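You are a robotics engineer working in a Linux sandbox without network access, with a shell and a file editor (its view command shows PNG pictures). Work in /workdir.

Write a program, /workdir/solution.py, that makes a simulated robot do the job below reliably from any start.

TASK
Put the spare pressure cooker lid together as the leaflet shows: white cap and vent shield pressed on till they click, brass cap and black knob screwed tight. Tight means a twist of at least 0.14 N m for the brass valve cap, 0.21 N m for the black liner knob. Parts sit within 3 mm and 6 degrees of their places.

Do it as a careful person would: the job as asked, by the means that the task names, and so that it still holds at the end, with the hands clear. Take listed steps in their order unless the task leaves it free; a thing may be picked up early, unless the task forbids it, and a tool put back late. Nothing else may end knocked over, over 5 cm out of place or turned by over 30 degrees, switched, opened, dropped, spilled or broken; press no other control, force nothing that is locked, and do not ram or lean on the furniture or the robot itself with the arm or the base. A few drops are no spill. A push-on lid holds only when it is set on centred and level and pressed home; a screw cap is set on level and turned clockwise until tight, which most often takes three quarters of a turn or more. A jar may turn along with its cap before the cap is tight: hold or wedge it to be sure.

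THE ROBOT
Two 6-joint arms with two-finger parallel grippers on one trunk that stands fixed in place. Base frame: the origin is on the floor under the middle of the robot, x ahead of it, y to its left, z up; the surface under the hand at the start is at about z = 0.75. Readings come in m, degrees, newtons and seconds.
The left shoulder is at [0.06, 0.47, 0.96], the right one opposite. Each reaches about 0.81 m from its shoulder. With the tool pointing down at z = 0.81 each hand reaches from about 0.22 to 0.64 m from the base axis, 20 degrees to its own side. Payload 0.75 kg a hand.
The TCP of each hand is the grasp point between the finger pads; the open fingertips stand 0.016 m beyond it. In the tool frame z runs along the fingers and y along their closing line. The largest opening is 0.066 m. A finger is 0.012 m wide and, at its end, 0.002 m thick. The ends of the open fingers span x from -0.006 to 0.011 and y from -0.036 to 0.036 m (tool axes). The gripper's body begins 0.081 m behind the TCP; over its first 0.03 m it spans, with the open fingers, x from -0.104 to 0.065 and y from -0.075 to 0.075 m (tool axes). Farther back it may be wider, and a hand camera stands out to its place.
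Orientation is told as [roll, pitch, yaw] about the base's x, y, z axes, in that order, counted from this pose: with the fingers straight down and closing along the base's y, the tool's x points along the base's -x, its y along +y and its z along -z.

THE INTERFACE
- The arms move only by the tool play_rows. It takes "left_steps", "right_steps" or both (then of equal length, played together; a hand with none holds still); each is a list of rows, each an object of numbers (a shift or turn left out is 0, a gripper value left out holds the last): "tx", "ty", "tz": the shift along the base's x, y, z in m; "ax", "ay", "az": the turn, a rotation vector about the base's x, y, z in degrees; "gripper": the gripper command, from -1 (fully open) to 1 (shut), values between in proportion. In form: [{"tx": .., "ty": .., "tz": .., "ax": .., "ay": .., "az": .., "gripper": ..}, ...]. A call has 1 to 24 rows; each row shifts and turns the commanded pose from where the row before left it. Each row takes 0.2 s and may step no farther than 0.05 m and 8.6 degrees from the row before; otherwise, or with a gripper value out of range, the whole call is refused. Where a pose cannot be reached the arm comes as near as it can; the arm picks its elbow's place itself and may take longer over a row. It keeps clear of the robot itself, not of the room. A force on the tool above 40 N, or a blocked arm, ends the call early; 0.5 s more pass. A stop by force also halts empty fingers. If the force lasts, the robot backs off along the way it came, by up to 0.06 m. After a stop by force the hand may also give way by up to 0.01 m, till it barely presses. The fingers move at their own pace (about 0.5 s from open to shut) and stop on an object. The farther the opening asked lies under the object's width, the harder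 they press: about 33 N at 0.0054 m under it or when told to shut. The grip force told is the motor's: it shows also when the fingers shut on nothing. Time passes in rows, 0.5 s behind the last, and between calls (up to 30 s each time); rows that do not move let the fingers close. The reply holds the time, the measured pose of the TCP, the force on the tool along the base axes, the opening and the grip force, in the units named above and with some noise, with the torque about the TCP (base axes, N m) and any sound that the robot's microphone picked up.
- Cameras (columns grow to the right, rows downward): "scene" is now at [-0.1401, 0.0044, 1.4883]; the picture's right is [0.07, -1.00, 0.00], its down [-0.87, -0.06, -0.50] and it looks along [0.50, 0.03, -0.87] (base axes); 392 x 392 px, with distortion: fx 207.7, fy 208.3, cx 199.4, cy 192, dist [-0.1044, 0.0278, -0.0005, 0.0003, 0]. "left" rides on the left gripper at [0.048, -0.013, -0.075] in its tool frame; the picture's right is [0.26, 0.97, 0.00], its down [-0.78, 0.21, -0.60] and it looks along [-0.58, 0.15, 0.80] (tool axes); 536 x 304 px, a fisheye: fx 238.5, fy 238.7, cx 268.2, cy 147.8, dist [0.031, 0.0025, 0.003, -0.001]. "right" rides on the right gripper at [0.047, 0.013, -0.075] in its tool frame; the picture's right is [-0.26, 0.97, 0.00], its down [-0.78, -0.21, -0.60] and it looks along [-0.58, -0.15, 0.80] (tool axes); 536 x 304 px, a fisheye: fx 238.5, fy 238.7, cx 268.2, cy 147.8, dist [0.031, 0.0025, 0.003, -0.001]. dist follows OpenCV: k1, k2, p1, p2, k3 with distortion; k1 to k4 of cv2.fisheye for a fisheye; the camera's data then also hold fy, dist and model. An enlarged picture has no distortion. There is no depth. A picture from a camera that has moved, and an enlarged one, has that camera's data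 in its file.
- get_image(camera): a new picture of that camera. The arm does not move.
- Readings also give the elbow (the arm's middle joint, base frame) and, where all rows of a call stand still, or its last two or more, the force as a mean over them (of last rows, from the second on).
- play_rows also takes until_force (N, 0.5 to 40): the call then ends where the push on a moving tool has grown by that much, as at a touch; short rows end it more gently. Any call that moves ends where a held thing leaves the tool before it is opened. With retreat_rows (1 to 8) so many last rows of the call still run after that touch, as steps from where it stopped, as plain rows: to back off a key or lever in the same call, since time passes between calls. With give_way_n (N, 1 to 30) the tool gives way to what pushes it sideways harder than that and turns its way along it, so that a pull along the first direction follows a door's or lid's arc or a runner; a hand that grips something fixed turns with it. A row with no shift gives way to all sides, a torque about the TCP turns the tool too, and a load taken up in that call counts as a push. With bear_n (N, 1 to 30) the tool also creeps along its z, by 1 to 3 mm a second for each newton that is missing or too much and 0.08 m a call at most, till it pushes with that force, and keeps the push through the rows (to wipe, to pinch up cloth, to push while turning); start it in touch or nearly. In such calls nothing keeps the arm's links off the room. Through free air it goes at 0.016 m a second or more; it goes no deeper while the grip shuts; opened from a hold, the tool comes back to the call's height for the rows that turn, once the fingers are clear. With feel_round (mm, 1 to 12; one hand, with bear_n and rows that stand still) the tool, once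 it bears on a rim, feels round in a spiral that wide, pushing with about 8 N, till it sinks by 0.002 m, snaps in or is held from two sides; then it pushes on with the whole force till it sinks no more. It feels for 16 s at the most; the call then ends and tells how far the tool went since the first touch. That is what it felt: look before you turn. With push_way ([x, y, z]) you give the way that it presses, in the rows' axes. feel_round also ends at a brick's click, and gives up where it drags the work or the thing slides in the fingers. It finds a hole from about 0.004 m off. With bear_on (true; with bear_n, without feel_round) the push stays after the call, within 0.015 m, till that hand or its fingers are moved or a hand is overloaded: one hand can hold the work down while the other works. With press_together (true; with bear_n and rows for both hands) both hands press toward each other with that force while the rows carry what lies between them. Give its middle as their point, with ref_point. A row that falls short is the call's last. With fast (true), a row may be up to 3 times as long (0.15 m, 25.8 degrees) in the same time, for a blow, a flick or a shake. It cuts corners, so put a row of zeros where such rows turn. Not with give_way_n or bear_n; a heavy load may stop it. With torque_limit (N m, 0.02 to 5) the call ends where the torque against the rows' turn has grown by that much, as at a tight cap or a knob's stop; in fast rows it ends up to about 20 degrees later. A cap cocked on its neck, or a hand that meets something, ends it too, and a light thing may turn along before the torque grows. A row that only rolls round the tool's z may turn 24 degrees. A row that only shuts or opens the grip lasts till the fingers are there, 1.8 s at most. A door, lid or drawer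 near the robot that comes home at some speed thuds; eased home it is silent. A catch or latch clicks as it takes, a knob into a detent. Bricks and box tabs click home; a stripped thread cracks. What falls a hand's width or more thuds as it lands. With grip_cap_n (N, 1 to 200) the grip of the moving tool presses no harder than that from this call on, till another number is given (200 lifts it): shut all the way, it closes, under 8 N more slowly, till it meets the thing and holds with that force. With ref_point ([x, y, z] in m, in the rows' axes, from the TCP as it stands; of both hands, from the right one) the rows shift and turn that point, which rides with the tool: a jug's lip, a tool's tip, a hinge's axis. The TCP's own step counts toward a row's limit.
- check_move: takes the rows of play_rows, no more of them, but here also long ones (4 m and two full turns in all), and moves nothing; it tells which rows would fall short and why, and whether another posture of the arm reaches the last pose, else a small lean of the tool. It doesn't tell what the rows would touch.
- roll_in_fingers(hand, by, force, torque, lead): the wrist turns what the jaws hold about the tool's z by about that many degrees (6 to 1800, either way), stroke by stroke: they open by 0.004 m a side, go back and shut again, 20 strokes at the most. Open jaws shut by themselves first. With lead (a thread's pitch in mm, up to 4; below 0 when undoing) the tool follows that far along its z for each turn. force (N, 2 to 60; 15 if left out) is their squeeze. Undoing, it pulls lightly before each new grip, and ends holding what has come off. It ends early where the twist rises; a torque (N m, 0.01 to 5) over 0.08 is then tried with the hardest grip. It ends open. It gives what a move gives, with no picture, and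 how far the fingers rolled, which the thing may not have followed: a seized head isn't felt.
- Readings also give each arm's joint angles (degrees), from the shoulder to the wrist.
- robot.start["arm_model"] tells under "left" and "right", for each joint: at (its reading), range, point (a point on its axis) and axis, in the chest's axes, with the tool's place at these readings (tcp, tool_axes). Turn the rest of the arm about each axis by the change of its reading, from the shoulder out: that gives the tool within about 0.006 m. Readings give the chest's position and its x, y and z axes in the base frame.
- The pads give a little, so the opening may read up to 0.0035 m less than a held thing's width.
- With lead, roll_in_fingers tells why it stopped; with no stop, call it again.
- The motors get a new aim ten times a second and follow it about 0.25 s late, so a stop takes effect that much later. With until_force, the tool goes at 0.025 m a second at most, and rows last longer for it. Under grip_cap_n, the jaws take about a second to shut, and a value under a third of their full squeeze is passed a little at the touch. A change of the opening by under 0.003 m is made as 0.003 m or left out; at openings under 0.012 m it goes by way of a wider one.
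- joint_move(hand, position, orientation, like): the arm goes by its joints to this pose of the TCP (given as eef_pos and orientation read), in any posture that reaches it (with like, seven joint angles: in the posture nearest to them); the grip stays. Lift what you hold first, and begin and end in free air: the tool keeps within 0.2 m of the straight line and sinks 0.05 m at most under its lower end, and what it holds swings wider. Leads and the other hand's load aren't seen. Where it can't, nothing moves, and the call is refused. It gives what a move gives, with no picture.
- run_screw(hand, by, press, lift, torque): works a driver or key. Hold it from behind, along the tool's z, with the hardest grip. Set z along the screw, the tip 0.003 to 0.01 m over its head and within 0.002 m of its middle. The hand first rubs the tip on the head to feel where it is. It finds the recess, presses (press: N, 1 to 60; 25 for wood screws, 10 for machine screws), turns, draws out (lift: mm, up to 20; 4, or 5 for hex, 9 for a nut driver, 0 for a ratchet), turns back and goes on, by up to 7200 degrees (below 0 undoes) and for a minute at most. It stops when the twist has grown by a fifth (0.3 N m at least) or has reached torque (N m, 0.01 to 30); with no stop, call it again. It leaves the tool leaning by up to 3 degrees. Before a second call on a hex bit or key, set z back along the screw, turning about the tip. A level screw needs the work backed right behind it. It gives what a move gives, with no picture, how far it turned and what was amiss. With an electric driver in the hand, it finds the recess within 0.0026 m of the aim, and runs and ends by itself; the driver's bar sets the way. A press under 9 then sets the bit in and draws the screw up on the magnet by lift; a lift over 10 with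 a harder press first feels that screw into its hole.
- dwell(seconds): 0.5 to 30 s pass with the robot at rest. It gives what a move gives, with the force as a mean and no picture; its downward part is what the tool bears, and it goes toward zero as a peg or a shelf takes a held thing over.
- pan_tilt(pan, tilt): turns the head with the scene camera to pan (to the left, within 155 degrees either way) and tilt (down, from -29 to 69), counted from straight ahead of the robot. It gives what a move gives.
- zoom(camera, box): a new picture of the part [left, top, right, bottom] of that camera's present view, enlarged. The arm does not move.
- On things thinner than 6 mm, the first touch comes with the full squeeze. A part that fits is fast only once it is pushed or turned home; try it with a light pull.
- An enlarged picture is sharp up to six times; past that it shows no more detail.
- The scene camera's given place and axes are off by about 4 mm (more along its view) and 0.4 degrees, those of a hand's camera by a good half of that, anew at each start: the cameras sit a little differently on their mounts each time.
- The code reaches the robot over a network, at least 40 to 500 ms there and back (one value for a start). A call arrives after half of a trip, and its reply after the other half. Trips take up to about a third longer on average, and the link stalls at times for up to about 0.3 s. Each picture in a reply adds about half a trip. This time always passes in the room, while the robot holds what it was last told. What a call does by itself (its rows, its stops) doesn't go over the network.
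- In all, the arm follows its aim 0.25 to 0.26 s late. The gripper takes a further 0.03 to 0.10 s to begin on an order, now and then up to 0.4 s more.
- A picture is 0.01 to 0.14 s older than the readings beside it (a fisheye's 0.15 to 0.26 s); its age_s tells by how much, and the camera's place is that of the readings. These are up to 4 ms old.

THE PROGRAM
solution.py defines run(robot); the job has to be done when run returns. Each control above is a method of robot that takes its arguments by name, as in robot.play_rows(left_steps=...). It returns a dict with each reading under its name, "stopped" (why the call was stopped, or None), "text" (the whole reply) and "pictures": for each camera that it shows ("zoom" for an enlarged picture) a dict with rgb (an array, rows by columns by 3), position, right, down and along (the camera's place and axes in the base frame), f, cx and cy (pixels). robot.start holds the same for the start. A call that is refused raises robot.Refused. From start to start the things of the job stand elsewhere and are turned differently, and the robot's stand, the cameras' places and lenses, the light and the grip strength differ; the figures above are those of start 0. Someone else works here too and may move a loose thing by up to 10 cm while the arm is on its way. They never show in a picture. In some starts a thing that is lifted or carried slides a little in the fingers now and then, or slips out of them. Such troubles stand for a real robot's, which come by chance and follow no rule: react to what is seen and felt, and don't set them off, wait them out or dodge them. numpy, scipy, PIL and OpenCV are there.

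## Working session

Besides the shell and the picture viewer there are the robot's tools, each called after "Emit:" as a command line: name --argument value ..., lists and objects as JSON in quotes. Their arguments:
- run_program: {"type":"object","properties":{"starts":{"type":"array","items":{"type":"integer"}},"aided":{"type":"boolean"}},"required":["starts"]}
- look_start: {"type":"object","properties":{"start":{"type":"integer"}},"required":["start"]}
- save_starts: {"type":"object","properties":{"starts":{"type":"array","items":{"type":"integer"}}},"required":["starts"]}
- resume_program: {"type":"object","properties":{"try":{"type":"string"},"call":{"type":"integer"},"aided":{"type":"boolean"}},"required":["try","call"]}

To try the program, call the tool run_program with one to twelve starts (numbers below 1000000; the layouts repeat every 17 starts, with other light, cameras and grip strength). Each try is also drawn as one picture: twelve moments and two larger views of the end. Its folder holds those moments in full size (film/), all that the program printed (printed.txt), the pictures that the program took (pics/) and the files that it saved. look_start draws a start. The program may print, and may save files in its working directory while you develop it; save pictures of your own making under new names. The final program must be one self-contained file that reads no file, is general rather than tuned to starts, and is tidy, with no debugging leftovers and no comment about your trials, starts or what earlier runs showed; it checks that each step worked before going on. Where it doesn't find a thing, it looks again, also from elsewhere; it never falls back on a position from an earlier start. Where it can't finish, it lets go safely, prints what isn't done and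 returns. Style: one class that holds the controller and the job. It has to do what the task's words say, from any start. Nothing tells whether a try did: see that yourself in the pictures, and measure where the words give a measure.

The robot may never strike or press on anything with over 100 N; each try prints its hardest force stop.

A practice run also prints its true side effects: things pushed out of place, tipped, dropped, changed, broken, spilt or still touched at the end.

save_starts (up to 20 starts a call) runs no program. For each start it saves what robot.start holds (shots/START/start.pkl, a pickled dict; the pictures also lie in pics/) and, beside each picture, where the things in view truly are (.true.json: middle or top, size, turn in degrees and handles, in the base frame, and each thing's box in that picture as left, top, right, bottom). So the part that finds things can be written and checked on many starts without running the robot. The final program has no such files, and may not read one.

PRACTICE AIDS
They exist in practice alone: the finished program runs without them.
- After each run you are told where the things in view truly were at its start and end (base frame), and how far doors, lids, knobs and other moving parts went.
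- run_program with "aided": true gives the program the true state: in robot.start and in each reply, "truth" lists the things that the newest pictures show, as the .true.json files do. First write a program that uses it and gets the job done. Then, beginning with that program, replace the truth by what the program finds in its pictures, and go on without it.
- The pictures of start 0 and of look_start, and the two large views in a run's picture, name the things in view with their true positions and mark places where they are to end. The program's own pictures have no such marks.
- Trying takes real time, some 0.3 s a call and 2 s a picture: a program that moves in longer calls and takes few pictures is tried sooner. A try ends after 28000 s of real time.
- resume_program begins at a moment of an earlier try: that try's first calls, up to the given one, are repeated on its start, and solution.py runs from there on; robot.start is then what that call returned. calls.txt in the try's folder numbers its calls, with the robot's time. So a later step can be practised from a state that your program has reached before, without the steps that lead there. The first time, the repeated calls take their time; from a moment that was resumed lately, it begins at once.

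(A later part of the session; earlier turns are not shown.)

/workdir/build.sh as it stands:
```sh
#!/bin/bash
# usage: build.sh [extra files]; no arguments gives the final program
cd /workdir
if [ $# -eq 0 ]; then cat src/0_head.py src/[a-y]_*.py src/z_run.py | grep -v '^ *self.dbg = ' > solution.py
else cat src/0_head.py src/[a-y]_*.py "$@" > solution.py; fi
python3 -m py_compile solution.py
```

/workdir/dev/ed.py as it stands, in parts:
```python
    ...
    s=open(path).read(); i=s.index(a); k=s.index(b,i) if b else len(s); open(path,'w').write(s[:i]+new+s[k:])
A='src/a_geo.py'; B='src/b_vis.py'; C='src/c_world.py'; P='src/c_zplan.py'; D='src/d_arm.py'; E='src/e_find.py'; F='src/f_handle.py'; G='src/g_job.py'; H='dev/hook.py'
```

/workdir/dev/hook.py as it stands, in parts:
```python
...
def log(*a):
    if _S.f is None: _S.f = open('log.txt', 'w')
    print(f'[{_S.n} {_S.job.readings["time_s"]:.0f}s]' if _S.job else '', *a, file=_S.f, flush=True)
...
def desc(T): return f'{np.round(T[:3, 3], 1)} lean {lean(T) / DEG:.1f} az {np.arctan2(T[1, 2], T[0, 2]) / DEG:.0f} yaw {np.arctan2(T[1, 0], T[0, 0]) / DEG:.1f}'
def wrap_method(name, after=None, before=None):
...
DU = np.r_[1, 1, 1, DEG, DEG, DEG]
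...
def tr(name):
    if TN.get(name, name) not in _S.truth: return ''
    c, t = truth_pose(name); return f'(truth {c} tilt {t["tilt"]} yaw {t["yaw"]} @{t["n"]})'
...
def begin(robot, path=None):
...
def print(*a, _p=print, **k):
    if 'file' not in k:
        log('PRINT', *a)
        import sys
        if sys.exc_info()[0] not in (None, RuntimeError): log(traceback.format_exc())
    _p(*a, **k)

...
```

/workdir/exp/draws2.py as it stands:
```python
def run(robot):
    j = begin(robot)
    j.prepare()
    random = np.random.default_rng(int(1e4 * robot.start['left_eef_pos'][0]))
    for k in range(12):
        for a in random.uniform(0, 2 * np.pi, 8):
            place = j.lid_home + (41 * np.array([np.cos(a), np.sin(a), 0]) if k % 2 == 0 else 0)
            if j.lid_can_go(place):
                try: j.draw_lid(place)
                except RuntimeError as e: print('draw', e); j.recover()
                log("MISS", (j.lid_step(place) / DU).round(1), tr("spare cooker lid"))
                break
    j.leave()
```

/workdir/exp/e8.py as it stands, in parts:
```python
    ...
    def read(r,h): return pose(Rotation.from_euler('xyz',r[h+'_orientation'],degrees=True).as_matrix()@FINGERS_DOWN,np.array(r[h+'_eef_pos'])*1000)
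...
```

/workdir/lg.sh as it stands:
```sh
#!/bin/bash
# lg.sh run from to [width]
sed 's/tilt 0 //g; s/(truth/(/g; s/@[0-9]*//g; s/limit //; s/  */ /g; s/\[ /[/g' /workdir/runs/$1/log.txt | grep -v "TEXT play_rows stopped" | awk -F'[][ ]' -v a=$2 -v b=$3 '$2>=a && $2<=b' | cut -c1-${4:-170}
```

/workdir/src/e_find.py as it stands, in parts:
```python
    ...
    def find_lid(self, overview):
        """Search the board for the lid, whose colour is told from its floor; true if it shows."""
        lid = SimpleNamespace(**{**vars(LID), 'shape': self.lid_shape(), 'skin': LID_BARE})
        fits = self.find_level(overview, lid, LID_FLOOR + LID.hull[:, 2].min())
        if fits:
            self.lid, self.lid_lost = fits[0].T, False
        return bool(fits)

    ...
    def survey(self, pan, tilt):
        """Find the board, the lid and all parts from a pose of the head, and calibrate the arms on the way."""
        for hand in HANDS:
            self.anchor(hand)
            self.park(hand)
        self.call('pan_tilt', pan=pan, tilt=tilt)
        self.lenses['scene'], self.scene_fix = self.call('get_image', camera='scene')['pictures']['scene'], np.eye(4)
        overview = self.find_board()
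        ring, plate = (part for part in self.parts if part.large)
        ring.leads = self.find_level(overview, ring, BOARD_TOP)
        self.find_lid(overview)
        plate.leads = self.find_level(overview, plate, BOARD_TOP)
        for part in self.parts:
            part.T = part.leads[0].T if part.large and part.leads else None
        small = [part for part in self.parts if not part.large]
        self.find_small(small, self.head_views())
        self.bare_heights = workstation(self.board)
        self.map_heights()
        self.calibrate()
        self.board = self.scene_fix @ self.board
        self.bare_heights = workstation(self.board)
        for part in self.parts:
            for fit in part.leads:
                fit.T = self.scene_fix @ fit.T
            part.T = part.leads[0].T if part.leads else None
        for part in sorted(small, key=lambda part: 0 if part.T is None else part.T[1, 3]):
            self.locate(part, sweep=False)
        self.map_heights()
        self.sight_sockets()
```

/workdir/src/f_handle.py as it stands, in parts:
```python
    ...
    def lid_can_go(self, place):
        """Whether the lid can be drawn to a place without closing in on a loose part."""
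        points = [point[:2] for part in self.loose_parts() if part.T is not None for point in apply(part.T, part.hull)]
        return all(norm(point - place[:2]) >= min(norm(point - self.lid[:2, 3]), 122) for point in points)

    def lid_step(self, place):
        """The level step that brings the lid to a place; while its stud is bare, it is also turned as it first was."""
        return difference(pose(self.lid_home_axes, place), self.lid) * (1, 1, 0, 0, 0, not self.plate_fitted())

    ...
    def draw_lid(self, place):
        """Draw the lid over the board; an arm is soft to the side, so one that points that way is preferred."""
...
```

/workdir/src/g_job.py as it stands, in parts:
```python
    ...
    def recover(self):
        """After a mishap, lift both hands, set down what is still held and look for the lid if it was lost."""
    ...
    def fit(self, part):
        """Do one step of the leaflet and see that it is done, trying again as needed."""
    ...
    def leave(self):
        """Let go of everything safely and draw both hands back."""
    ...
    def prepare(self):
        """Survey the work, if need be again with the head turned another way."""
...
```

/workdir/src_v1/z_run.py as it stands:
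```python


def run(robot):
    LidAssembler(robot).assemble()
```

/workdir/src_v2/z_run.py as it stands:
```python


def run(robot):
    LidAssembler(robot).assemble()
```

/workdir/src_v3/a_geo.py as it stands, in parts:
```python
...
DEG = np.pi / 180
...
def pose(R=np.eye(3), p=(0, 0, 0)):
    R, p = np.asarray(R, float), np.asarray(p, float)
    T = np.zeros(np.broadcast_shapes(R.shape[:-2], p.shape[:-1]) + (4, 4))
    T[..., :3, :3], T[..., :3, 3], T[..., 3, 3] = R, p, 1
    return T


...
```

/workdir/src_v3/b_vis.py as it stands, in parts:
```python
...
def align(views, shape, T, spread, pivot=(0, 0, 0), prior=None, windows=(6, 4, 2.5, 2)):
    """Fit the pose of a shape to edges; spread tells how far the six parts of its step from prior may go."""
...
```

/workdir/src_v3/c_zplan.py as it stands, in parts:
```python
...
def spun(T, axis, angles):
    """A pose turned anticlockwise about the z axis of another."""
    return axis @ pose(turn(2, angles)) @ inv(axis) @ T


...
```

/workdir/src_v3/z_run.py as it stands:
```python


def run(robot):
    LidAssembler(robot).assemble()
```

```bash
cd /workdir && python3 - <<'E'
p='src/e_find.py'
s=open(p).read()
old="        self.find_lid(overview)\n        plate.leads"
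assert s.count(old)==1
s=s.replace(old,"        if not self.find_lid(overview):\n            raise RuntimeError('the lid is not in sight')\n        plate.leads")
open(p,'w').write(s)
E
./build.sh; python3 tmp/lint.py; diff final_v3.py solution.py; ./build.sh dev/hook.py exp/draws2.py
```

```text
unused method __init__
unused run
attrs never read []
2068 lines; longest [120, 120, 120, 120, 120] over 120: 0
['        """Let each hand look at the lid from several postures, to learn how its readings differ from the truth."""']
450a451
> LID_BARE = np.array([(r * np.cos(a), r * np.sin(a), 0) for r in (25, 80) for a in range(44)])
505,507c506,507
< def lid_handle(plate_fitted):
<     """The lid's stud, or the plate's hub once that sits on it, as a part by which the lid can be drawn along."""
<     radius = 13.1 if plate_fitted else 3.95
---
> def lid_handle(radius):
>     """The lid's stud, or the plate's hub that later sits on it, as a part by which the lid can be drawn along."""
828c828
<         self.board = self.lid = self.lid_home = None
---
>         self.board = self.lid = self.lid_home = self.lid_home_axes = None
830c830,831
<         self.bad_stages = []
---
>         self.bad_stages, self.lid_places = [], []
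>         self.stud, self.hub = lid_handle(3.95), lid_handle(13.1)
1122,1124c1123,1125
<             floor = apply(self.lid, [(r * np.cos(a), r * np.sin(a), 0) for r in (25, 80) for a in range(44)])
<             self.gains[hand] = np.median([tint(view, floor) for view in views], 0)
<         self.scene_fix, self.lid_home = pose(p=self.lid[:3, 3] - first_guess[:3, 3]), self.lid[:3, 3]
---
>             self.gains[hand] = np.median([tint(view, apply(self.lid, LID_BARE)) for view in views], 0)
>         self.scene_fix = pose(p=self.lid[:3, 3] - first_guess[:3, 3])
>         self.lid_home, self.lid_home_axes = self.lid[:3, 3], self.lid[:3, :3]
1191c1192,1193
<         lid = SimpleNamespace(**{**vars(LID), 'shape': self.lid_shape()})
---
>         """Search the board for the lid, whose colour is told from its floor; true if it shows."""
>         lid = SimpleNamespace(**{**vars(LID), 'shape': self.lid_shape(), 'skin': LID_BARE})
1193,1195c1195,1197
<         if not fits:
<             raise RuntimeError('the lid is not in sight')
<         self.lid, self.lid_lost = fits[0].T, False
---
>         if fits:
>             self.lid, self.lid_lost = fits[0].T, False
>         return bool(fits)
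1407c1409,1410
<         self.find_lid(overview)
---
>         if not self.find_lid(overview):
>             raise RuntimeError('the lid is not in sight')
1572a1576,1579
>         if fit.score < 0.6:   # its round rim also fits at a wrong turn
>             other = max((align([view], shape, T, spread, pivot, windows=(5, 3, 2, 2))
>                          for T in spun(fit.T, fit.T @ pose(p=pivot), np.array([-4, 4]) * DEG)), key=lambda f: f.score)
>             fit = other if other.score > fit.score + 0.08 else fit
1704a1712,1724
>     def lid_step(self, place):
>         """The level step that brings the lid to a place; while its stud is bare, it is also turned as it first was."""
>         return difference(pose(self.lid_home_axes, place), self.lid) * (1, 1, 0, 0, 0, not self.plate_fitted())
> 
>     def drag(self, hand, tools, rises):
>         """Pull what the hand grips through some poses; if it sticks, take some of its weight off the board."""
>         self.follow(hand, tools)
>         for rise in rises:
>             short = norm(difference(tools[-1], self.true_pose(hand))[:2])
>             if short < 8 or norm(self.readings[hand + '_contact_force']) > 24:
>                 break
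>             self.follow(hand, [shift(z=rise) @ tools[-1]])
> 
1706,1707c1726,1730
<         """Draw the lid over the board; an arm is soft to the side, so the one that points most that way does it."""
<         handle, step = lid_handle(self.plate_fitted()), (place - self.lid[:3, 3]) * (1, 1, 0)
---
>         """Draw the lid over the board; an arm is soft to the side, so one that points that way is preferred."""
>         handle, rises, soft = (self.hub, (), 5) if self.plate_fitted() else (self.stud, (2, 4, 6, 8, 10), 1)
>         handle.T, step = self.seat(handle), self.lid_step(place)
>         shares = np.linspace(0, 1, int(max(norm(step[:2]) / 2, abs(step[5]) / DEG)) + 2)[1:]
>         moves = np.array([moved(handle.T, share * step) for share in shares]) @ inv(handle.T)
1709d1731
<         handle.T = self.seat(handle)
1711c1733
<         costs = grasp_costs(self.maps, handle, handle.T) + ((pitch[:, None] - 25 * DEG) / (30 * DEG)) ** 2
---
>         costs = self.taking_costs(handle, handle.T) + ((pitch[:, None] - 25 * DEG) / (30 * DEG)) ** 2
1713,1714c1735,1736
<             sideways = np.cross(unit(place - SHOULDER[hand]), unit(step))[2]
<             costs[side] += awkwardness(hand, pose(p=step) @ handle.T @ holds) + 5 * sideways ** 2
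---
>             sideways = np.cross(unit(place - SHOULDER[hand]), unit(step[:3]))[2]
>             costs[side] += awkwardness(hand, moves[-1] @ handle.T @ holds) + soft * sideways ** 2
1722c1744
<         self.line(hand, pose(p=step) @ self.true_pose(hand), 2)
---
>         self.drag(hand, moves @ self.true_pose(hand), rises)
1724c1746
<         self.lid = shift(*(self.held_pose() - start)[:2, 3]) @ self.lid
---
>         self.lid = moved(self.lid, difference(self.held_pose(), start) * (1, 1, 0, 0, 0, 1))
1728a1751,1757
>         handle.failed_grasps.pop()
> 
>     def straighten_lid(self):
>         """Draw the lid back if the work has shifted or turned it far."""
>         step = self.lid_step(self.lid_home)
>         if (norm(step[:2]) > 28 or abs(step[5]) > 14 * DEG) and self.lid_can_go(self.lid_home):
>             self.draw_lid(self.lid_home)
1732,1733c1761,1766
<         lid, places = self.lid, self.lid_home + 36 * turn(2, SPINS[::3])[:, :, 0]
<         places = [place for place in places if self.lid_can_go(place)]
---
>         def rank(place):
>             return sum(norm(place - used) < 4 for used in self.lid_places), -norm(place - apply(part.T, part.middle))
> 
>         places = [self.lid_home + radius * way for radius in (32, 41) for way in turn(2, SPINS[::3])[:, :, 0]]
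>         lid, goals = self.lid, [(place, moved(self.lid, self.lid_step(place)))
>                                 for place in sorted(places, key=rank) if self.lid_can_go(place)]
1735,1736c1768
<             for place in sorted(places, key=lambda place: -norm(place - apply(part.T, part.middle))):
<                 self.lid = pose(lid[:3, :3], place)
---
>             for place, self.lid in goals:
1737a1770
>                     self.lid_places.append(place)
1976,1977c2009,2010
<                 elif norm(self.lid[:3, 3] - self.lid_home) > 28 and self.lid_can_go(self.lid_home):
<                     self.draw_lid(self.lid_home)
---
>                 else:
>                     self.straighten_lid()
```

Emit:
run_program --starts '[2018,2019,2013,2011]' --aided true

```text
start 2018: the program ran to its end; ended at 625 s after 314 calls; force stops 0; side effects: none; picture: runs/061_start2018/film.png
truly, at the start (base frame, m): red float middle [0.438, 0.228, 0.774], turned -118.0 degrees; safety valve plunger middle [0.36, -0.093, 0.763], turned 53.0 degrees; blue sealing ring middle [0.581, 0.304, 0.772], turned -100.0 degrees; aluminum liner plate middle [0.569, -0.25, 0.771], turned -74.0 degrees; white float cap middle [0.36, 0.043, 0.757], turned -81.0 degrees; brass valve cap middle [0.35, -0.024, 0.764], turned 167.0 degrees; vent shield middle [0.352, -0.184, 0.762], turned 117.0 degrees; black liner knob middle [0.383, -0.367, 0.768], turned -44.0 degrees; spare cooker lid middle [0.538, -0.02, 0.797], turned -90.0 degrees; green prep board middle [0.563, -0.02, 0.762], turned -90.0 degrees
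truly, at the end (base frame, m): red float middle [0.438, 0.228, 0.774], turned -118.0 degrees; safety valve plunger middle [0.36, -0.093, 0.763], turned 53.0 degrees; blue sealing ring middle [0.581, 0.304, 0.772], turned -100.0 degrees; aluminum liner plate middle [0.569, -0.25, 0.771], turned -74.0 degrees; white float cap middle [0.36, 0.043, 0.757], turned -81.0 degrees; brass valve cap middle [0.35, -0.024, 0.764], turned 167.0 degrees; vent shield middle [0.352, -0.184, 0.762], turned 117.0 degrees; black liner knob middle [0.383, -0.367, 0.768], turned -44.0 degrees; tray divider middle [0.373, 0.741, 0.788], turned -90.0 degrees; tray divider middle [0.338, 0.741, 0.788], turned -90.0 degrees; linen tray middle [0.583, 0.741, 0.775], turned -90.0 degrees

start 2019: the program ran to its end; ended at 600 s after 344 calls; force stops 0; side effects: none; picture: runs/061_start2019/film.png
truly, at the start (base frame, m): red float middle [0.402, 0.014, 0.774], turned -37.0 degrees; safety valve plunger middle [0.355, -0.053, 0.763], turned 103.0 degrees; blue sealing ring middle [0.618, 0.403, 0.772], turned 67.0 degrees; aluminum liner plate middle [0.592, -0.196, 0.771], turned -12.0 degrees; white float cap middle [0.363, 0.289, 0.757], turned 166.0 degrees; brass valve cap middle [0.411, -0.209, 0.776], turned 144.0 degrees; vent shield middle [0.435, -0.284, 0.774], turned -22.0 degrees; black liner knob middle [0.355, -0.104, 0.76], turned 43.0 degrees; spare cooker lid middle [0.538, 0.03, 0.797], turned -90.0 degrees; green prep board middle [0.563, 0.03, 0.762], turned -90.0 degrees
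truly, at the end (base frame, m): red float middle [0.402, 0.014, 0.774], turned -37.0 degrees; safety valve plunger middle [0.355, -0.053, 0.763], turned 103.0 degrees; blue sealing ring middle [0.618, 0.403, 0.772], turned 67.0 degrees; aluminum liner plate middle [0.592, -0.196, 0.771], turned -12.0 degrees; white float cap middle [0.363, 0.289, 0.757], turned 166.0 degrees; brass valve cap middle [0.411, -0.209, 0.776], turned 144.0 degrees; vent shield middle [0.435, -0.284, 0.774], turned -22.0 degrees; black liner knob middle [0.294, -0.083, 0.76], turned 42.0 degrees; tray divider middle [0.373, 0.791, 0.788], turned -90.0 degrees; tray divider middle [0.338, 0.791, 0.788], turned -90.0 degrees

start 2013: the program ran to its end; ended at 505 s after 300 calls; force stops 0; side effects: none; picture: runs/061_start2013/film.png
truly, at the start (base frame, m): red float middle [0.479, 0.032, 0.774], turned -16.0 degrees; safety valve plunger middle [0.515, -0.011, 0.775], turned 35.0 degrees; blue sealing ring middle [0.611, 0.181, 0.772], turned 12.0 degrees; aluminum liner plate middle [0.628, -0.392, 0.771], turned -90.0 degrees; white float cap middle [0.345, -0.117, 0.76], turned -115.0 degrees; brass valve cap middle [0.4, -0.506, 0.776], turned 86.0 degrees; vent shield middle [0.353, -0.229, 0.762], turned -165.0 degrees; black liner knob middle [0.406, -0.366, 0.772], turned 168.0 degrees; spare cooker lid middle [0.538, -0.17, 0.797], turned -90.0 degrees; green prep board middle [0.563, -0.17, 0.762], turned -90.0 degrees
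truly, at the end (base frame, m): red float middle [0.479, 0.032, 0.774], turned -16.0 degrees; safety valve plunger middle [0.515, -0.011, 0.775], turned 35.0 degrees; blue sealing ring middle [0.611, 0.181, 0.772], turned 12.0 degrees; aluminum liner plate middle [0.628, -0.392, 0.771], turned -90.0 degrees; white float cap middle [0.345, -0.117, 0.76], turned -115.0 degrees; brass valve cap middle [0.4, -0.506, 0.776], turned 86.0 degrees; vent shield middle [0.353, -0.229, 0.762], turned -165.0 degrees; black liner knob middle [0.406, -0.366, 0.772], turned 168.0 degrees; tray divider middle [0.373, 0.591, 0.788], turned -90.0 degrees; tray divider middle [0.338, 0.591, 0.788], turned -90.0 degrees; linen tray middle [0.583, 0.591, 0.775], turned -90.0 degrees

start 2011: the program ran to its end; ended at 686 s after 362 calls; force stops 0; side effects: none; picture: runs/061_start2011/film.png
truly, at the start (base frame, m): red float middle [0.405, -0.042, 0.774], turned -33.0 degrees; safety valve plunger middle [0.365, -0.082, 0.763], turned -84.0 degrees; blue sealing ring middle [0.588, 0.21, 0.772], turned -90.0 degrees; aluminum liner plate middle [0.619, -0.306, 0.771], turned -74.0 degrees; white float cap middle [0.413, 0.113, 0.769], turned -38.0 degrees; brass valve cap middle [0.426, -0.312, 0.776], turned -112.0 degrees; vent shield middle [0.394, -0.185, 0.774], turned 161.0 degrees; black liner knob middle [0.335, -0.202, 0.76], turned 153.0 degrees; spare cooker lid middle [0.538, -0.07, 0.797], turned -90.0 degrees; green prep board middle [0.563, -0.07, 0.762], turned -90.0 degrees
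truly, at the end (base frame, m): safety valve plunger middle [0.365, -0.082, 0.763], turned -84.0 degrees; blue sealing ring middle [0.588, 0.21, 0.772], turned -90.0 degrees; aluminum liner plate middle [0.619, -0.306, 0.771], turned -74.0 degrees; white float cap middle [0.413, 0.113, 0.769], turned -38.0 degrees; brass valve cap middle [0.426, -0.312, 0.776], turned -112.0 degrees; vent shield middle [0.394, -0.185, 0.774], turned 161.0 degrees; black liner knob middle [0.335, -0.202, 0.76], turned 153.0 degrees; tray divider middle [0.373, 0.691, 0.788], turned -90.0 degrees; tray divider middle [0.338, 0.691, 0.788], turned -90.0 degrees; linen tray middle [0.583, 0.691, 0.775], turned -90.0 degrees
```

```bash
cd /workdir && for s in 2018 2019 2013 2011; do echo == $s; ./lg.sh 061_start$s 0 999 230 | grep "MISS\|PRINT\|STOPPED"; done; ./lg.sh 061_start2018 0 999 230 | grep "dragged" | head -30
```

```text
== 2018
[108 261s] MISS [0.8 4.9 -0. 0. 0. -0.9] ( [577. -23. 797.] yaw -89.0 )
[125 290s] MISS [1.7 1.4 -0. 0. 0. 0.3] ( [535. -21. 797.] yaw -90.0 )
[143 320s] MISS [3.6 3.1 -0. 0. 0. -3.2] ( [565. 5. 797.] yaw -86.0 )
[160 348s] MISS [1.3 -2.8 -0. 0. 0. -5. ] ( [536. -17. 797.] yaw -85.0 )
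[179 383s] MISS [3.3 2.7 -0. 0. 0. 1.9] ( [572. -5. 797.] yaw -92.0 )
[197 414s] MISS [-4.7 6.1 -0. -0. 0. 6.2] ( [543. -27. 797.] yaw -96.0 )
[218 451s] MISS [-1.4 7.1 -0. 0. 0. -6.3] ( [551. 13. 797.] yaw -83.0 )
[234 478s] MISS [4.7 -5.9 -0. 0. 0. -3.8] ( [532. -14. 797.] yaw -86.0 )
[254 515s] MISS [9.6 -1.9 0. 0. 0. 2.1] ( [559. 8. 797.] yaw -92.0 )
[270 542s] MISS [-0.5 0.4 -0. -0. 0. 8.5] ( [539. -21. 797.] yaw -98.0 )
[286 573s] MISS [0.9 4.9 -0. 0. 0. 1.9] ( [577. -21. 797.] yaw -91.0 )
[309 612s] MISS [-2.6 8.6 -0. 0. 0. 1.9] ( [540. -28. 797.] yaw -91.0 )
== 2019
[133 279s] MISS [2.5 -2.7 -0. -0. -0. -7.4] ( [569. 55. 797.] yaw -82.0 )
[152 309s] MISS [2.2 0.3 -0. 0. -0. -0.6] ( [535. 30. 797.] yaw -89.0 )
[173 341s] MISS [3.9 1.7 -0. -0. -0. 5.6] ( [517. 65. 797.] yaw -96.0 )
[189 366s] MISS [0.3 -8.2 -0. 0. -0. 1.3] ( [537. 38. 797.] yaw -91.0 )
[209 395s] MISS [2.8 -0.4 -0. 0. -0. -6.2] ( [568. 53. 797.] yaw -84.0 )
[229 425s] MISS [2.9 -2.4 -0. 0. -0. -2.7] ( [535. 32. 797.] yaw -87.0 )
[246 451s] MISS [1.6 -1.6 -0. -0. -0. 0.2] ( [533. 71. 797.] yaw -90.0 )
[266 480s] MISS [5.7 -1.3 -0. 0. -0. 2. ] ( [532. 31. 797.] yaw -92.0 )
[285 509s] MISS [0.1 -4.2 -0. 0. -0. -3.1] ( [536. 75. 797.] yaw -87.0 )
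[303 535s] MISS [5.6 0.1 -0. 0. -0. 3.5] ( [532. 30. 797.] yaw -93.0 )
[322 564s] MISS [3.4 2.7 -0. 0. -0. -1.2] ( [532. 68. 797.] yaw -89.0 )
[339 590s] MISS [2.5 -1.8 -0. 0. -0. -1.1] ( [535. 32. 797.] yaw -89.0 )
== 2013
[102 200s] MISS [-4.8 7.2 -0. 0. 0. 8.2] ( [515. -146. 797.] yaw -98.0 )
[118 222s] MISS [1.6 3.2 -0. 0. 0. 11.1] ( [536. -173. 797.] yaw -101.0 )
[134 248s] MISS [-0.4 -0.1 -0. -0. 0. 13.3] ( [505. -195. 797.] yaw -103.0 )
[154 280s] MISS [1.2 0.4 -0. 0. 0. 0.7] ( [536. -171. 797.] yaw -90.0 )
[175 311s] MISS [4.1 3.5 -0. 0. 0. 2.5] ( [573. -185. 797.] yaw -92.0 )
[192 336s] MISS [1.1 3.4 -0. 0. 0. 5.9] ( [537. -174. 797.] yaw -96.0 )
[210 362s] MISS [0.1 -1.9 -0. 0. 0. 4.5] ( [508. -197. 797.] yaw -94.0 )
[229 392s] MISS [-1.3 7.4 -0. 0. 0. -10.9] ( [538. -177. 797.] yaw -79.0 )
[246 417s] MISS [2.7 -4.9 -0. 0. 0. -8.5] ( [512. -200. 797.] yaw -81.0 )
[261 442s] MISS [2.2 7.3 -0. 0. 0. -5.8] ( [536. -178. 797.] yaw -84.0 )
[278 468s] MISS [2.1 -4.5 -0. 0. 0. -4.4] ( [517. -202. 797.] yaw -85.0 )
[296 496s] MISS [4.4 0.9 -0. 0. 0. -5.9] ( [534. -172. 797.] yaw -84.0 )
== 2011
[141 323s] MISS [5. -6.2 0. -0. 0. 3.3] ( [518. -103. 797.] yaw -93.0 )
[159 351s] MISS [2.5 4.6 -0. -0. 0. -1.1] ( [536. -75. 797.] yaw -89.0 )
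[179 383s] MISS [-1.3 3.6 -0. -0. 0. -5.6] ( [546. -115. 797.] yaw -84.0 )
[198 414s] MISS [5. 2.2 -0. -0. 0. -11.8] ( [533. -73. 797.] yaw -78.0 )
[217 446s] MISS [0.9 3.3 -0. -0. -0. 3.6] ( [579. -77. 797.] yaw -94.0 )
[238 481s] MISS [1.8 2.7 0. -0. 0. -0.5] ( [536. -74. 797.] yaw -103.0 )
[253 506s] MISS [5.5 -1.1 0. -0. 0. -1.5] ( [568. -50. 797.] yaw -102.0 )
[277 544s] MISS [-3.8 1.4 -0. -0. 0. 15.2] ( [542. -72. 797.] yaw -105.0 )
[295 574s] MISS [0.8 2. -0. -0. 0. 9.6] ( [550. -112. 797.] yaw -100.0 )
[320 615s] MISS [6. 1.3 0. -0. 0. -1.6] ( [532. -72. 797.] yaw -88.0 )
[340 647s] MISS [4.4 1.9 -0. -0. 0. -3.7] ( [552. -36. 797.] yaw -86.0 )
[357 674s] MISS [5.6 -4.3 0. 0. 0. 3.6] ( [534. -66. 797.] yaw -94.0 )
[101 251s] dragged right [49. 55. 53. -33. 40. 50.] [11.6 -11.8 1.3 -0.1 -0.5 -1. ] F [-10.8 -6.7 4.9] M [-0.2 0.18 -0.13] ( [566. -8. 797.] yaw -87.0 )
[102 253s] dragged right [49. 55. 53. -33. 40. 50.] [10.1 -9.7 3.3 -0. -0.5 -1. ] F [8. 14.1 -6.5] M [-0.18 0.11 -0.1 ] ( [567. -10. 797.] yaw -88.0 )
[103 254s] dragged right [48. 55. 52. -32. 41. 50.] [-0.3 3.6 4.6 0.2 -0.8 0.6] F [-3.2 -4. -7.6] M [0.08 -0.05 0.08] ( [578. -23. 798.] yaw -89.0 )
[118 280s] dragged right [50. 48. 66. -41. 36. 61.] [-10.4 12.8 -0.5 0.2 0.2 1.4] F [5.9 1.7 -5.4] M [0.17 -0.14 0.12] ( [548. -32. 797.] yaw -91.0 )
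[119 282s] dragged right [50. 48. 66. -40. 36. 61.] [-6.3 10.1 1.7 0.2 -0.3 1.4] F [0.2 -3.9 -7.4] M [0.11 -0.17 0.07] ( [544. -30. 797.] yaw -91.0 )
[120 284s] dragged right [51. 48. 66. -40. 36. 60.] [2. 1.3 3.3 0.2 -0.4 0.3] F [5.7 6. -7.8] M [-0.11 0.02 0. ] ( [535. -21. 798.] yaw -90.0 )
[138 314s] dragged right [51. 58. 47. -33. 44. 51.] [2. 2.4 1.5 0.1 -0.2 0.5] F [-3.3 -2.7 2.6] M [-0.08 0.28 -0.1 ] ( [564. 5. 797.] yaw -86.0 )
[155 342s] dragged right [51. 49. 66. -40. 36. 60.] [1.3 -2.8 -0.6 -0.3 0.2 -0.3] F [10.9 13.1 -6.8] M [0.02 -0.05 0.02] ( [536. -16. 797.] yaw -85.0 )
[171 372s] dragged right [38. 57. 49. 29. 40. -50.] [7.5 -6.3 1.3 0.3 -0.3 -1.1] F [-15.9 -11.8 3.3] M [0.09 0.02 0.01] ( [565. 5. 797.] yaw -91.0 )
[172 374s] dragged right [38. 57. 49. 29. 41. -49.] [7.7 -5.8 3. 0.4 -0.6 -0.9] F [-2.7 0.2 -6.9] M [0.23 -0.17 -0.06] ( [565. 5. 797.] yaw -91.0 )
[173 375s] dragged right [38. 57. 50. 29. 40. -49.] [7.5 -5.4 4.9 0.5 -0.4 -0.8] F [11.7 10.3 -6.2] M [0.06 0.18 0.08] ( [566. 4. 797.] yaw -91.0 )
[174 377s] dragged right [37. 57. 50. 28. 41. -49.] [1.1 2.4 6.9 0.7 -0.5 0.1] F [1. 1.4 -9.4] M [0.1 -0.02 -0.09] ( [572. -4. 798.] yaw -92.0 )
[190 404s] dragged right [37. 48. 68. 34. 32. -56.] [-7.1 5.3 -0.5 -0.1 0.3 0.9] F [14.6 9.4 -5.5] M [-0.11 0.1 0.1 ] ( [546. -26. 797.] yaw -96.0 )
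[191 406s] dragged right [37. 48. 68. 34. 32. -56.] [-6. 5.9 1.4 0. 0.1 0.8] F [11.1 7.1 -6.8] M [0.12 -0.08 -0.17] ( [545. -26. 797.] yaw -96.0 )
[192 407s] dragged right [37. 48. 68. 33. 32. -55.] [-4.5 6.5 3.7 0.5 -0.2 0.6] F [4. 1.5 -10.5] M [0.11 -0.08 -0.14] ( [543. -27. 797.] yaw -96.0 )
[211 442s] dragged right [50. 55. 53. -31. 38. 46.] [-13.1 15.6 0.8 0.3 -0.1 2.4] F [-2.4 -6.4 2.2] M [-0.13 0.23 -0.16] ( [563. 2. 797.] yaw -85.0 )
[212 444s] dragged right [50. 55. 53. -31. 38. 45.] [-12. 15.4 2.8 0.4 -0.2 1.9] F [5.9 2.7 -7.5] M [0.18 -0.14 0.06] ( [562. 2. 797.] yaw -85.0 )
[213 445s] dragged right [51. 55. 53. -30. 38. 45.] [-1.7 5.3 4.6 0.5 -0.5 0.4] F [2.1 2.4 -7.4] M [-0.05 -0.12 -0.04] ( [551. 13. 797.] yaw -84.0 )
[229 472s] dragged right [52. 49. 66. -40. 35. 61.] [4.5 -5.8 -0.3 -0.5 0.2 -0.8] F [9.6 13.5 -6.9] M [-0.01 -0.06 0.06] ( [533. -13. 797.] yaw -86.0 )
[245 502s] dragged right [39. 57. 49. 27. 40. -47.] [7.7 -5.1 1.5 0.4 -0.6 -0.7] F [-7. -5.4 4.4] M [-0.14 0.16 0.05] ( [559. 12. 797.] yaw -94.0 )
[246 504s] dragged right [39. 57. 49. 27. 40. -47.] [7.4 -5.1 3.4 0.5 -0.4 -0.7] F [11.4 11.2 -4.3] M [-0.27 0.11 0.09] ( [560. 12. 797.] yaw -94.0 )
[247 505s] dragged right [39. 57. 49. 27. 40. -47.] [7.3 -4.4 4.9 0.5 -0.5 -0.8] F [-0.2 0.9 -7.4] M [0.09 -0.18 -0.11] ( [560. 12. 798.] yaw -93.0 )
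[248 507s] dragged right [39. 57. 49. 27. 40. -47.] [7.4 -3.5 6.8 0.8 -0.5 -0.8] F [8.4 7. -7.8] M [0.05 0.1 0.09] ( [560. 11. 798.] yaw -93.0 )
[249 508s] dragged right [39. 57. 49. 27. 41. -47.] [7.3 -2.5 8.7 1. -0.5 -1. ] F [-1.4 0.8 -9.6] M [0.21 -0.22 -0.02] ( [560. 10. 798.] yaw -92.0 )
[265 536s] dragged right [38. 47. 69. 34. 31. -55.] [-0.7 0.2 -0.3 -0.1 -0.1 0.3] F [11.1 8.8 -6.9] M [0.01 -0.14 -0.13] ( [539. -21. 797.] yaw -99.0 )
[279 563s] dragged right [48. 53. 58. -29. 33. 41.] [9.9 -7. 1.5 -0.1 -0.5 -0.4] F [-10.4 -7. 4.5] M [-0.12 0.19 -0.16] ( [568. -11. 797.] yaw -90.0 )
[280 565s] dragged right [48. 53. 57. -28. 34. 41.] [9.6 -7.3 3.4 0. -0.6 -0.5] F [-12.5 -9.7 1.1] M [0.14 -0.04 0.07] ( [568. -10. 797.] yaw -91.0 )
[281 566s] dragged right [46. 53. 57. -29. 34. 41.] [0.3 3.2 4.8 0.3 -0.5 0.5] F [4.9 3.2 -8.4] M [0.18 0.05 0.04] ( [578. -21. 798.] yaw -92.0 )
[299 597s] dragged right [50. 49. 66. -40. 36. 60.] [-10.9 10.5 -0.3 -0. 0.2 1.2] F [11.3 7.7 -1. ] M [0.1 -0.13 0.11] ( [549. -30. 798.] yaw -91.0 )
[300 599s] dragged right [50. 49. 66. -40. 36. 60.] [-9.3 10.5 1.8 -0. 0.1 1.7] F [11.9 12.6 -1. ] M [-0.09 0.1 -0.15] ( [547. -30. 797.] yaw -91.0 )
```

```bash
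cd /workdir && ./lg.sh 061_start2011 215 280 200; ls runs/061_start2011 | head -80
```

```text
[217 446s] lidfit 0.71 [0.11 -0.77 -0.78 -0.22 0.15 -3.96]
[217 446s] DRAWN [575.3 -74.2 796. ] [574.3 -77.5 796.5] lean 0.4 az -81 yaw -4.2 ( [579. -77. 797.] yaw -94.0 )
[217 446s] MISS [0.9 3.3 -0. -0. -0. 3.6] ( [579. -77. 797.] yaw -94.0 )
[217 446s] DRAW [574.3 -77.5 796.5] lean 0.4 az -81 yaw -4.2 -> [534.4 -71.4 796. ]
[218 448s] fingers 23.9 -> 24.1 F 0.1
[221 453s] lidfit 0.73 [0.43 -0.57 -0.52 -0.32 -0.37 -0.23]
[223 455s] lidfit 0.75 [0.24 -0.09 0.11 0.01 0.01 0.01]
[224 457s] settle 1x 0.6 [0.5 -0.2 0.3 -0.1 -0.1 0.4] 
[226 461s] settle 1x 0.6 [0.5 0.2 0.5 0.1 0. 0.1] 
[227 462s] fingers 0.0 -> 7.0 F 32.9
[228 468s] dragged right [39. 46. 67. -4. 41. 7.] [-17.1 18.2 -0.6 0.2 0.5 2.6] F [14.5 5.2 -4.3] M [0.22 0.05 -0.07] ( [556. -90. 798.] yaw -104.0 )
[229 469s] dragged right [39. 45. 67. -4. 41. 6.] [-14.3 18. 1.4 0.3 -0.1 2.5] F [9.8 3.4 -6.4] M [0.18 -0.23 -0.06] ( [554. -89. 798.] yaw -105.0 )
[230 471s] dragged right [40. 45. 67. -3. 42. 7.] [-7.6 10.6 3.5 0.3 -0.3 1.8] F [11.4 6. -7.8] M [0.22 -0.1 -0.1 ] ( [547. -82. 798.] yaw -105.0 )
[231 472s] dragged right [40. 45. 67. -3. 42. 6.] [-6.3 10.3 5.5 0.4 -0.6 1.5] F [10.3 6.5 -7.6] M [0.02 -0.03 -0.01] ( [546. -81. 798.] yaw -105.0 )
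[232 474s] dragged right [40. 45. 67. -4. 42. 7.] [-5. 10.2 7.5 0.5 -0.6 1.8] F [8.8 4.9 -8.1] M [0.29 -0.13 -0.13] ( [544. -81. 798.] yaw -105.0 )
[233 475s] dragged right [41. 45. 67. -3. 43. 5.] [3.2 0.9 8.3 0.9 -0.7 -0.3] F [-1.2 -1.3 -9.6] M [-0.05 -0.01 -0.02] ( [536. -72. 799.] tilt 1 yaw -103.0 )
[234 477s] lower to 0.0 push 0 -> 0.3 [-0.2 -1. 0.3 -0.3 0.2 -0.3] F [1.4 1.3 -7.9] M [0.04 -0.08 -0.01]
[235 478s] fingers 23.9 -> 23.9 F 0.1
[235 478s] released
[238 481s] lidfit 0.51 [1.02 -0.01 -0.34 0.08 -0.2 0.83]
[238 481s] DRAWN [534.4 -71.4 796. ] [532.6 -74.1 795.8] lean 0.5 az -158 yaw -0.0 ( [536. -74. 797.] yaw -103.0 )
[238 481s] MISS [1.8 2.7 0. -0. 0. -0.5] ( [536. -74. 797.] yaw -103.0 )
[238 481s] DRAW [532.6 -74.1 795.8] lean 0.5 az -158 yaw -0.0 -> [570.4 -51.8 796. ]
[239 483s] fingers 23.9 -> 23.9 F 0.2
[242 487s] lidfit 0.52 [0.1 -0.1 0.09 -0. 0.04 -0.08]
[244 489s] lidfit 0.48 [-0.17 -0.17 0.31 -0.01 0.1 0.4 ]
[244 489s] settle 0x 1.1 [0.2 0.5 -1.5 -0. -0.1 0.7] 
[245 492s] settle 0x 0.6 [-0.1 -0.6 -0.3 0. -0.2 0.3] 
[246 493s] fingers 0.0 -> 7.0 F 33.5
[248 500s] dragged right [40. 55. 48. -1. 51. 4.] [4.7 -1.5 0.9 0.3 -0.8 0.2] F [-17. -12.8 2.8] M [-0.05 -0.16 -0.11] ( [568. -50. 797.] yaw -102.0 )
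[249 501s] lower to 0.0 push 0 -> 0.1 [-0.1 0. 0.1 0.1 0. -0.4] F [-5.6 -3.9 0.4] M [0.05 -0.19 -0.09]
[250 502s] fingers 23.9 -> 24.1 F 0.0
[250 502s] released
[253 506s] lidfit 0.53 [-0.43 -0.11 -0.38 -0.01 -0.07 1.67]
[253 506s] DRAWN [570.4 -51.8 796. ] [564.8 -50.7 795.8] lean 0.5 az -156 yaw 0.9 ( [568. -50. 797.] yaw -102.0 )
[253 506s] MISS [5.5 -1.1 0. -0. 0. -1.5] ( [568. -50. 797.] yaw -102.0 )
[253 506s] DRAW [564.8 -50.7 795.8] lean 0.5 az -156 yaw 0.9 -> [534.4 -71.4 796. ]
[254 507s] fingers 23.9 -> 24.1 F 0.0
[257 511s] lidfit 0.50 [-0.1 -0.17 -0.13 0.02 -0.05 0.32]
[259 514s] lidfit 0.77 [-0.3 -0.41 0.33 -0.03 0.33 -13.93]
[262 519s] settle 3x 0.8 [0.6 -0.4 -0.7 -0.1 -0. 0.4] 
[270 532s] settle 7x 0.3 [0.2 0.2 -0.1 -0.3 -0.1 -0.1] 
[271 533s] fingers 0.0 -> 7.0 F 33.3
[272 538s] dragged right [43. 46. 66. -12. 42. 26.] [-4.1 0.6 -0.1 -0.2 0.7 0.1] F [15.5 13.1 -0.6] M [-0.17 0.17 -0.03] ( [542. -72. 798.] yaw -105.0 )
[273 540s] lower to 0.0 push 0 -> 0.0 [0. -0.3 0. -0. -0. -0.1] F [8. 5.8 -0.4] M [-0.02 0.04 -0.1 ]
[274 541s] fingers 23.9 -> 23.9 F 0.0
[274 541s] released
[277 544s] lidfit 0.76 [-0.05 -0.01 0.06 -0.08 -0.18 -1.37]
[277 544s] DRAWN [534.4 -71.4 796. ] [538.2 -72.8 796.1] lean 0.4 az -178 yaw -15.8 ( [542. -72. 797.] yaw -105.0 )
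[277 544s] MISS [-3.8 1.4 -0. -0. 0. 15.2] ( [542. -72. 797.] yaw -105.0 )
[277 544s] DRAW [538.2 -72.8 796.1] lean 0.4 az -178 yaw -15.8 -> [546.8 -110.5 796. ]
[278 546s] fingers 23.9 -> 23.9 F 0.0
calls.txt
film
film.png
log.txt
pics
printed.txt
solution.py
state124.pkl
v0065_insp.jpg
v0067_insp.jpg
v0070_insp.jpg
v0075_insp.jpg
v0083_insp.jpg
v0085_insp.jpg
v0098_insp.jpg
v0103_insp.jpg
v0105_insp.jpg
v0113_insp.jpg
v0115_insp.jpg
v0117_insp.jpg
v0119_insp.jpg
v0128_lid.jpg
v0130_lid.jpg
v0141_lid.jpg
v0145_lid.jpg
v0147_lid.jpg
v0159_lid.jpg
v0163_lid.jpg
v0165_lid.jpg
v0179_lid.jpg
v0183_lid.jpg
v0185_lid.jpg
v0198_lid.jpg
v0202_lid.jpg
v0204_lid.jpg
v0217_lid.jpg
v0221_lid.jpg
v0223_lid.jpg
v0238_lid.jpg
v0242_lid.jpg
v0244_lid.jpg
v0253_lid.jpg
v0257_lid.jpg
v0259_lid.jpg
v0277_lid.jpg
v0281_lid.jpg
v0283_lid.jpg
v0295_lid.jpg
v0299_lid.jpg
v0301_lid.jpg
v0320_lid.jpg
v0324_lid.jpg
v0326_lid.jpg
v0340_lid.jpg
v0344_lid.jpg
v0346_lid.jpg
v0357_lid.jpg
```

```bash
cd /workdir && python3 - <<'E'
p='src/f_handle.py'
s=open(p).read()
old="""            other = max((align([view], shape, T, spread, pivot, windows=(5, 3, 2, 2))
                         for T in spun(fit.T, fit.T @ pose(p=pivot), np.array([-4, 4]) * DEG)), key=lambda f: f.score)
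"""
new="""            turned = spun(fit.T, fit.T @ pose(p=pivot), np.arange(-21, 22, 3) * DEG)
            other = max((align([view], shape, T, spread, pivot, windows=(5, 3, 2, 2)) for T in turned),
                        key=lambda fit: fit.score)
"""
assert s.count(old)==1
s=s.replace(old,new)
open(p,'w').write(s)
E
cat runs/05[0-3]_*/log.txt runs/06*/log.txt | grep lidfit | awk '{print $4}' | python3 -c "
import sys,numpy as np
a=np.array([float(x) for x in sys.stdin]); print(len(a)); print(np.histogram(a,np.arange(.2,.95,.05)))"
cat dev/off.py | head -60; cat exp/full.py exp/first.py
```

```text
1533
(array([  2,   0,   3,   3,  21, 114, 327, 243, 256, 292, 195,  71,   3,
         2]), array([0.2 , 0.25, 0.3 , 0.35, 0.4 , 0.45, 0.5 , 0.55, 0.6 , 0.65, 0.7 ,
       0.75, 0.8 , 0.85, 0.9 ]))
import sys, json, pickle, glob, time
sys.path.append("/workdir"); from mont import mont
src=open('/workdir/solution.py').read()
exec(compile(src,'solution','exec'))
def load_state(run, n=None):
    fs=sorted(glob.glob(f'/workdir/runs/{run}/state*.pkl'), key=lambda f:int(f.split('state')[-1][:-4]))
    if n is not None: fs=[f for f in fs if int(f.split('state')[-1][:-4])<=n]
    j=LidAssembler.__new__(LidAssembler); st,nn,truth=pickle.load(open(fs[-1],'rb')); vars(j).update(st)
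    for p, q in zip(j.parts, leaflet_parts()):
        vars(p).update({k: v for k, v in vars(q).items() if k not in vars(p) or k not in ('T', 'fitted', 'fastened', 'leads', 'failed_grasps', 'turned')})
    j.readings={'time_s':0}; j.lid_lost=False; j.bad_stages=[]; j.bare_heights=workstation(j.board); j.map_heights(); _S.truth=truth
    return j
def pic(run,n):
    zs=[int(l.split()[0]) for l in open(f'/workdir/runs/{run}/calls.txt') if l.split()[-1]=='zoom']
    ps=sorted(int(f.split('/')[-1][:-9]) for f in glob.glob(f'/workdir/runs/{run}/pics/*_zoom.png'))
    n=ps[zs.index(n)-(len(zs)-len(ps))]
    d=json.load(open(f'/workdir/runs/{run}/pics/{n:03d}_zoom.json')); d['rgb']=cv2.imread(f'/workdir/runs/{run}/pics/{n:03d}_zoom.png')[:,:,::-1].copy(); return d
def tool_view(j,run,n,hand,opening):
    p=pic(run,n); arm=j.arms[hand]
    v=make_view(np.clip(p['rgb']*j.gains[hand],0,255).astype(np.uint8),p['f'],(p['cx'],p['cy']),camera_pose(p))
    v.q=joints(hand,v.T@inv(arm.given_mount)); v.tool=j.true_pose(hand,v.q); v.T=v.tool@arm.mount
    for piece in (np.vstack([FINGER_TIP, FINGER_ROOT]), np.vstack([FINGER_ROOT, FINGER_CARRIER])):
        for finger in both_fingers(piece, opening): hide(v, apply(v.tool, finger), 3)
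    return v
def run(robot):
    begin(robot).assemble()
wrap_method('draw_lid', lambda s, r, place: log('DRAWN to', (s.lid[:3, 3] - s.lid_home).round(1), tr('spare cooker lid')), lambda s, place: log('DRAW from', (s.lid[:3, 3] - s.lid_home).round(1), 'to', (place - s.lid_home).round(1), tr('spare cooker lid')))
def run(robot):
    if 'left' not in robot.start.get('pictures', {}):
        pics = {}
        for c in ('scene', 'left', 'right'):
            r = robot.get_image(camera=c); pics.update(r['pictures'])
        robot.start = dict(robot.start, **{k: v for k, v in r.items() if k != 'pictures'}); robot.start['pictures'] = pics
    j = begin(robot)
    j.prepare()
    j.fit(j.parts[0])
    j.leave()
```

```bash
cd /workdir && cat > exp/draws3.py <<'E'
wrap_method('find_lid', lambda s, r, v: log('FINDLID', r, desc(s.lid), tr('spare cooker lid')))
def run(robot):
    j = begin(robot)
    j.prepare()
    random = np.random.default_rng(int(1e4 * robot.start['left_eef_pos'][0]))
    for k, part in enumerate(j.parts):
        for a in random.uniform(0, 2 * np.pi, 8):
            place = j.lid_home + 36 * np.array([np.cos(a), np.sin(a), 0])
            if k % 2 == 0 and j.lid_can_go(place):
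                try: j.draw_lid(place)
                except RuntimeError as e: print('draw', part.name, e); j.recover()
                log("MISS", (j.lid_step(place) / DU).round(1), tr("spare cooker lid"))
                break
        j.fit(part)
        if k >= 4:
            j.lid_lost = True
            try: j.recover()
            except RuntimeError as e: print('recover', e)
            log('REFOUND', desc(j.lid), tr('spare cooker lid'))
    j.leave()
E
./build.sh dev/hook.py exp/draws3.py
```

```text
(no output)
```

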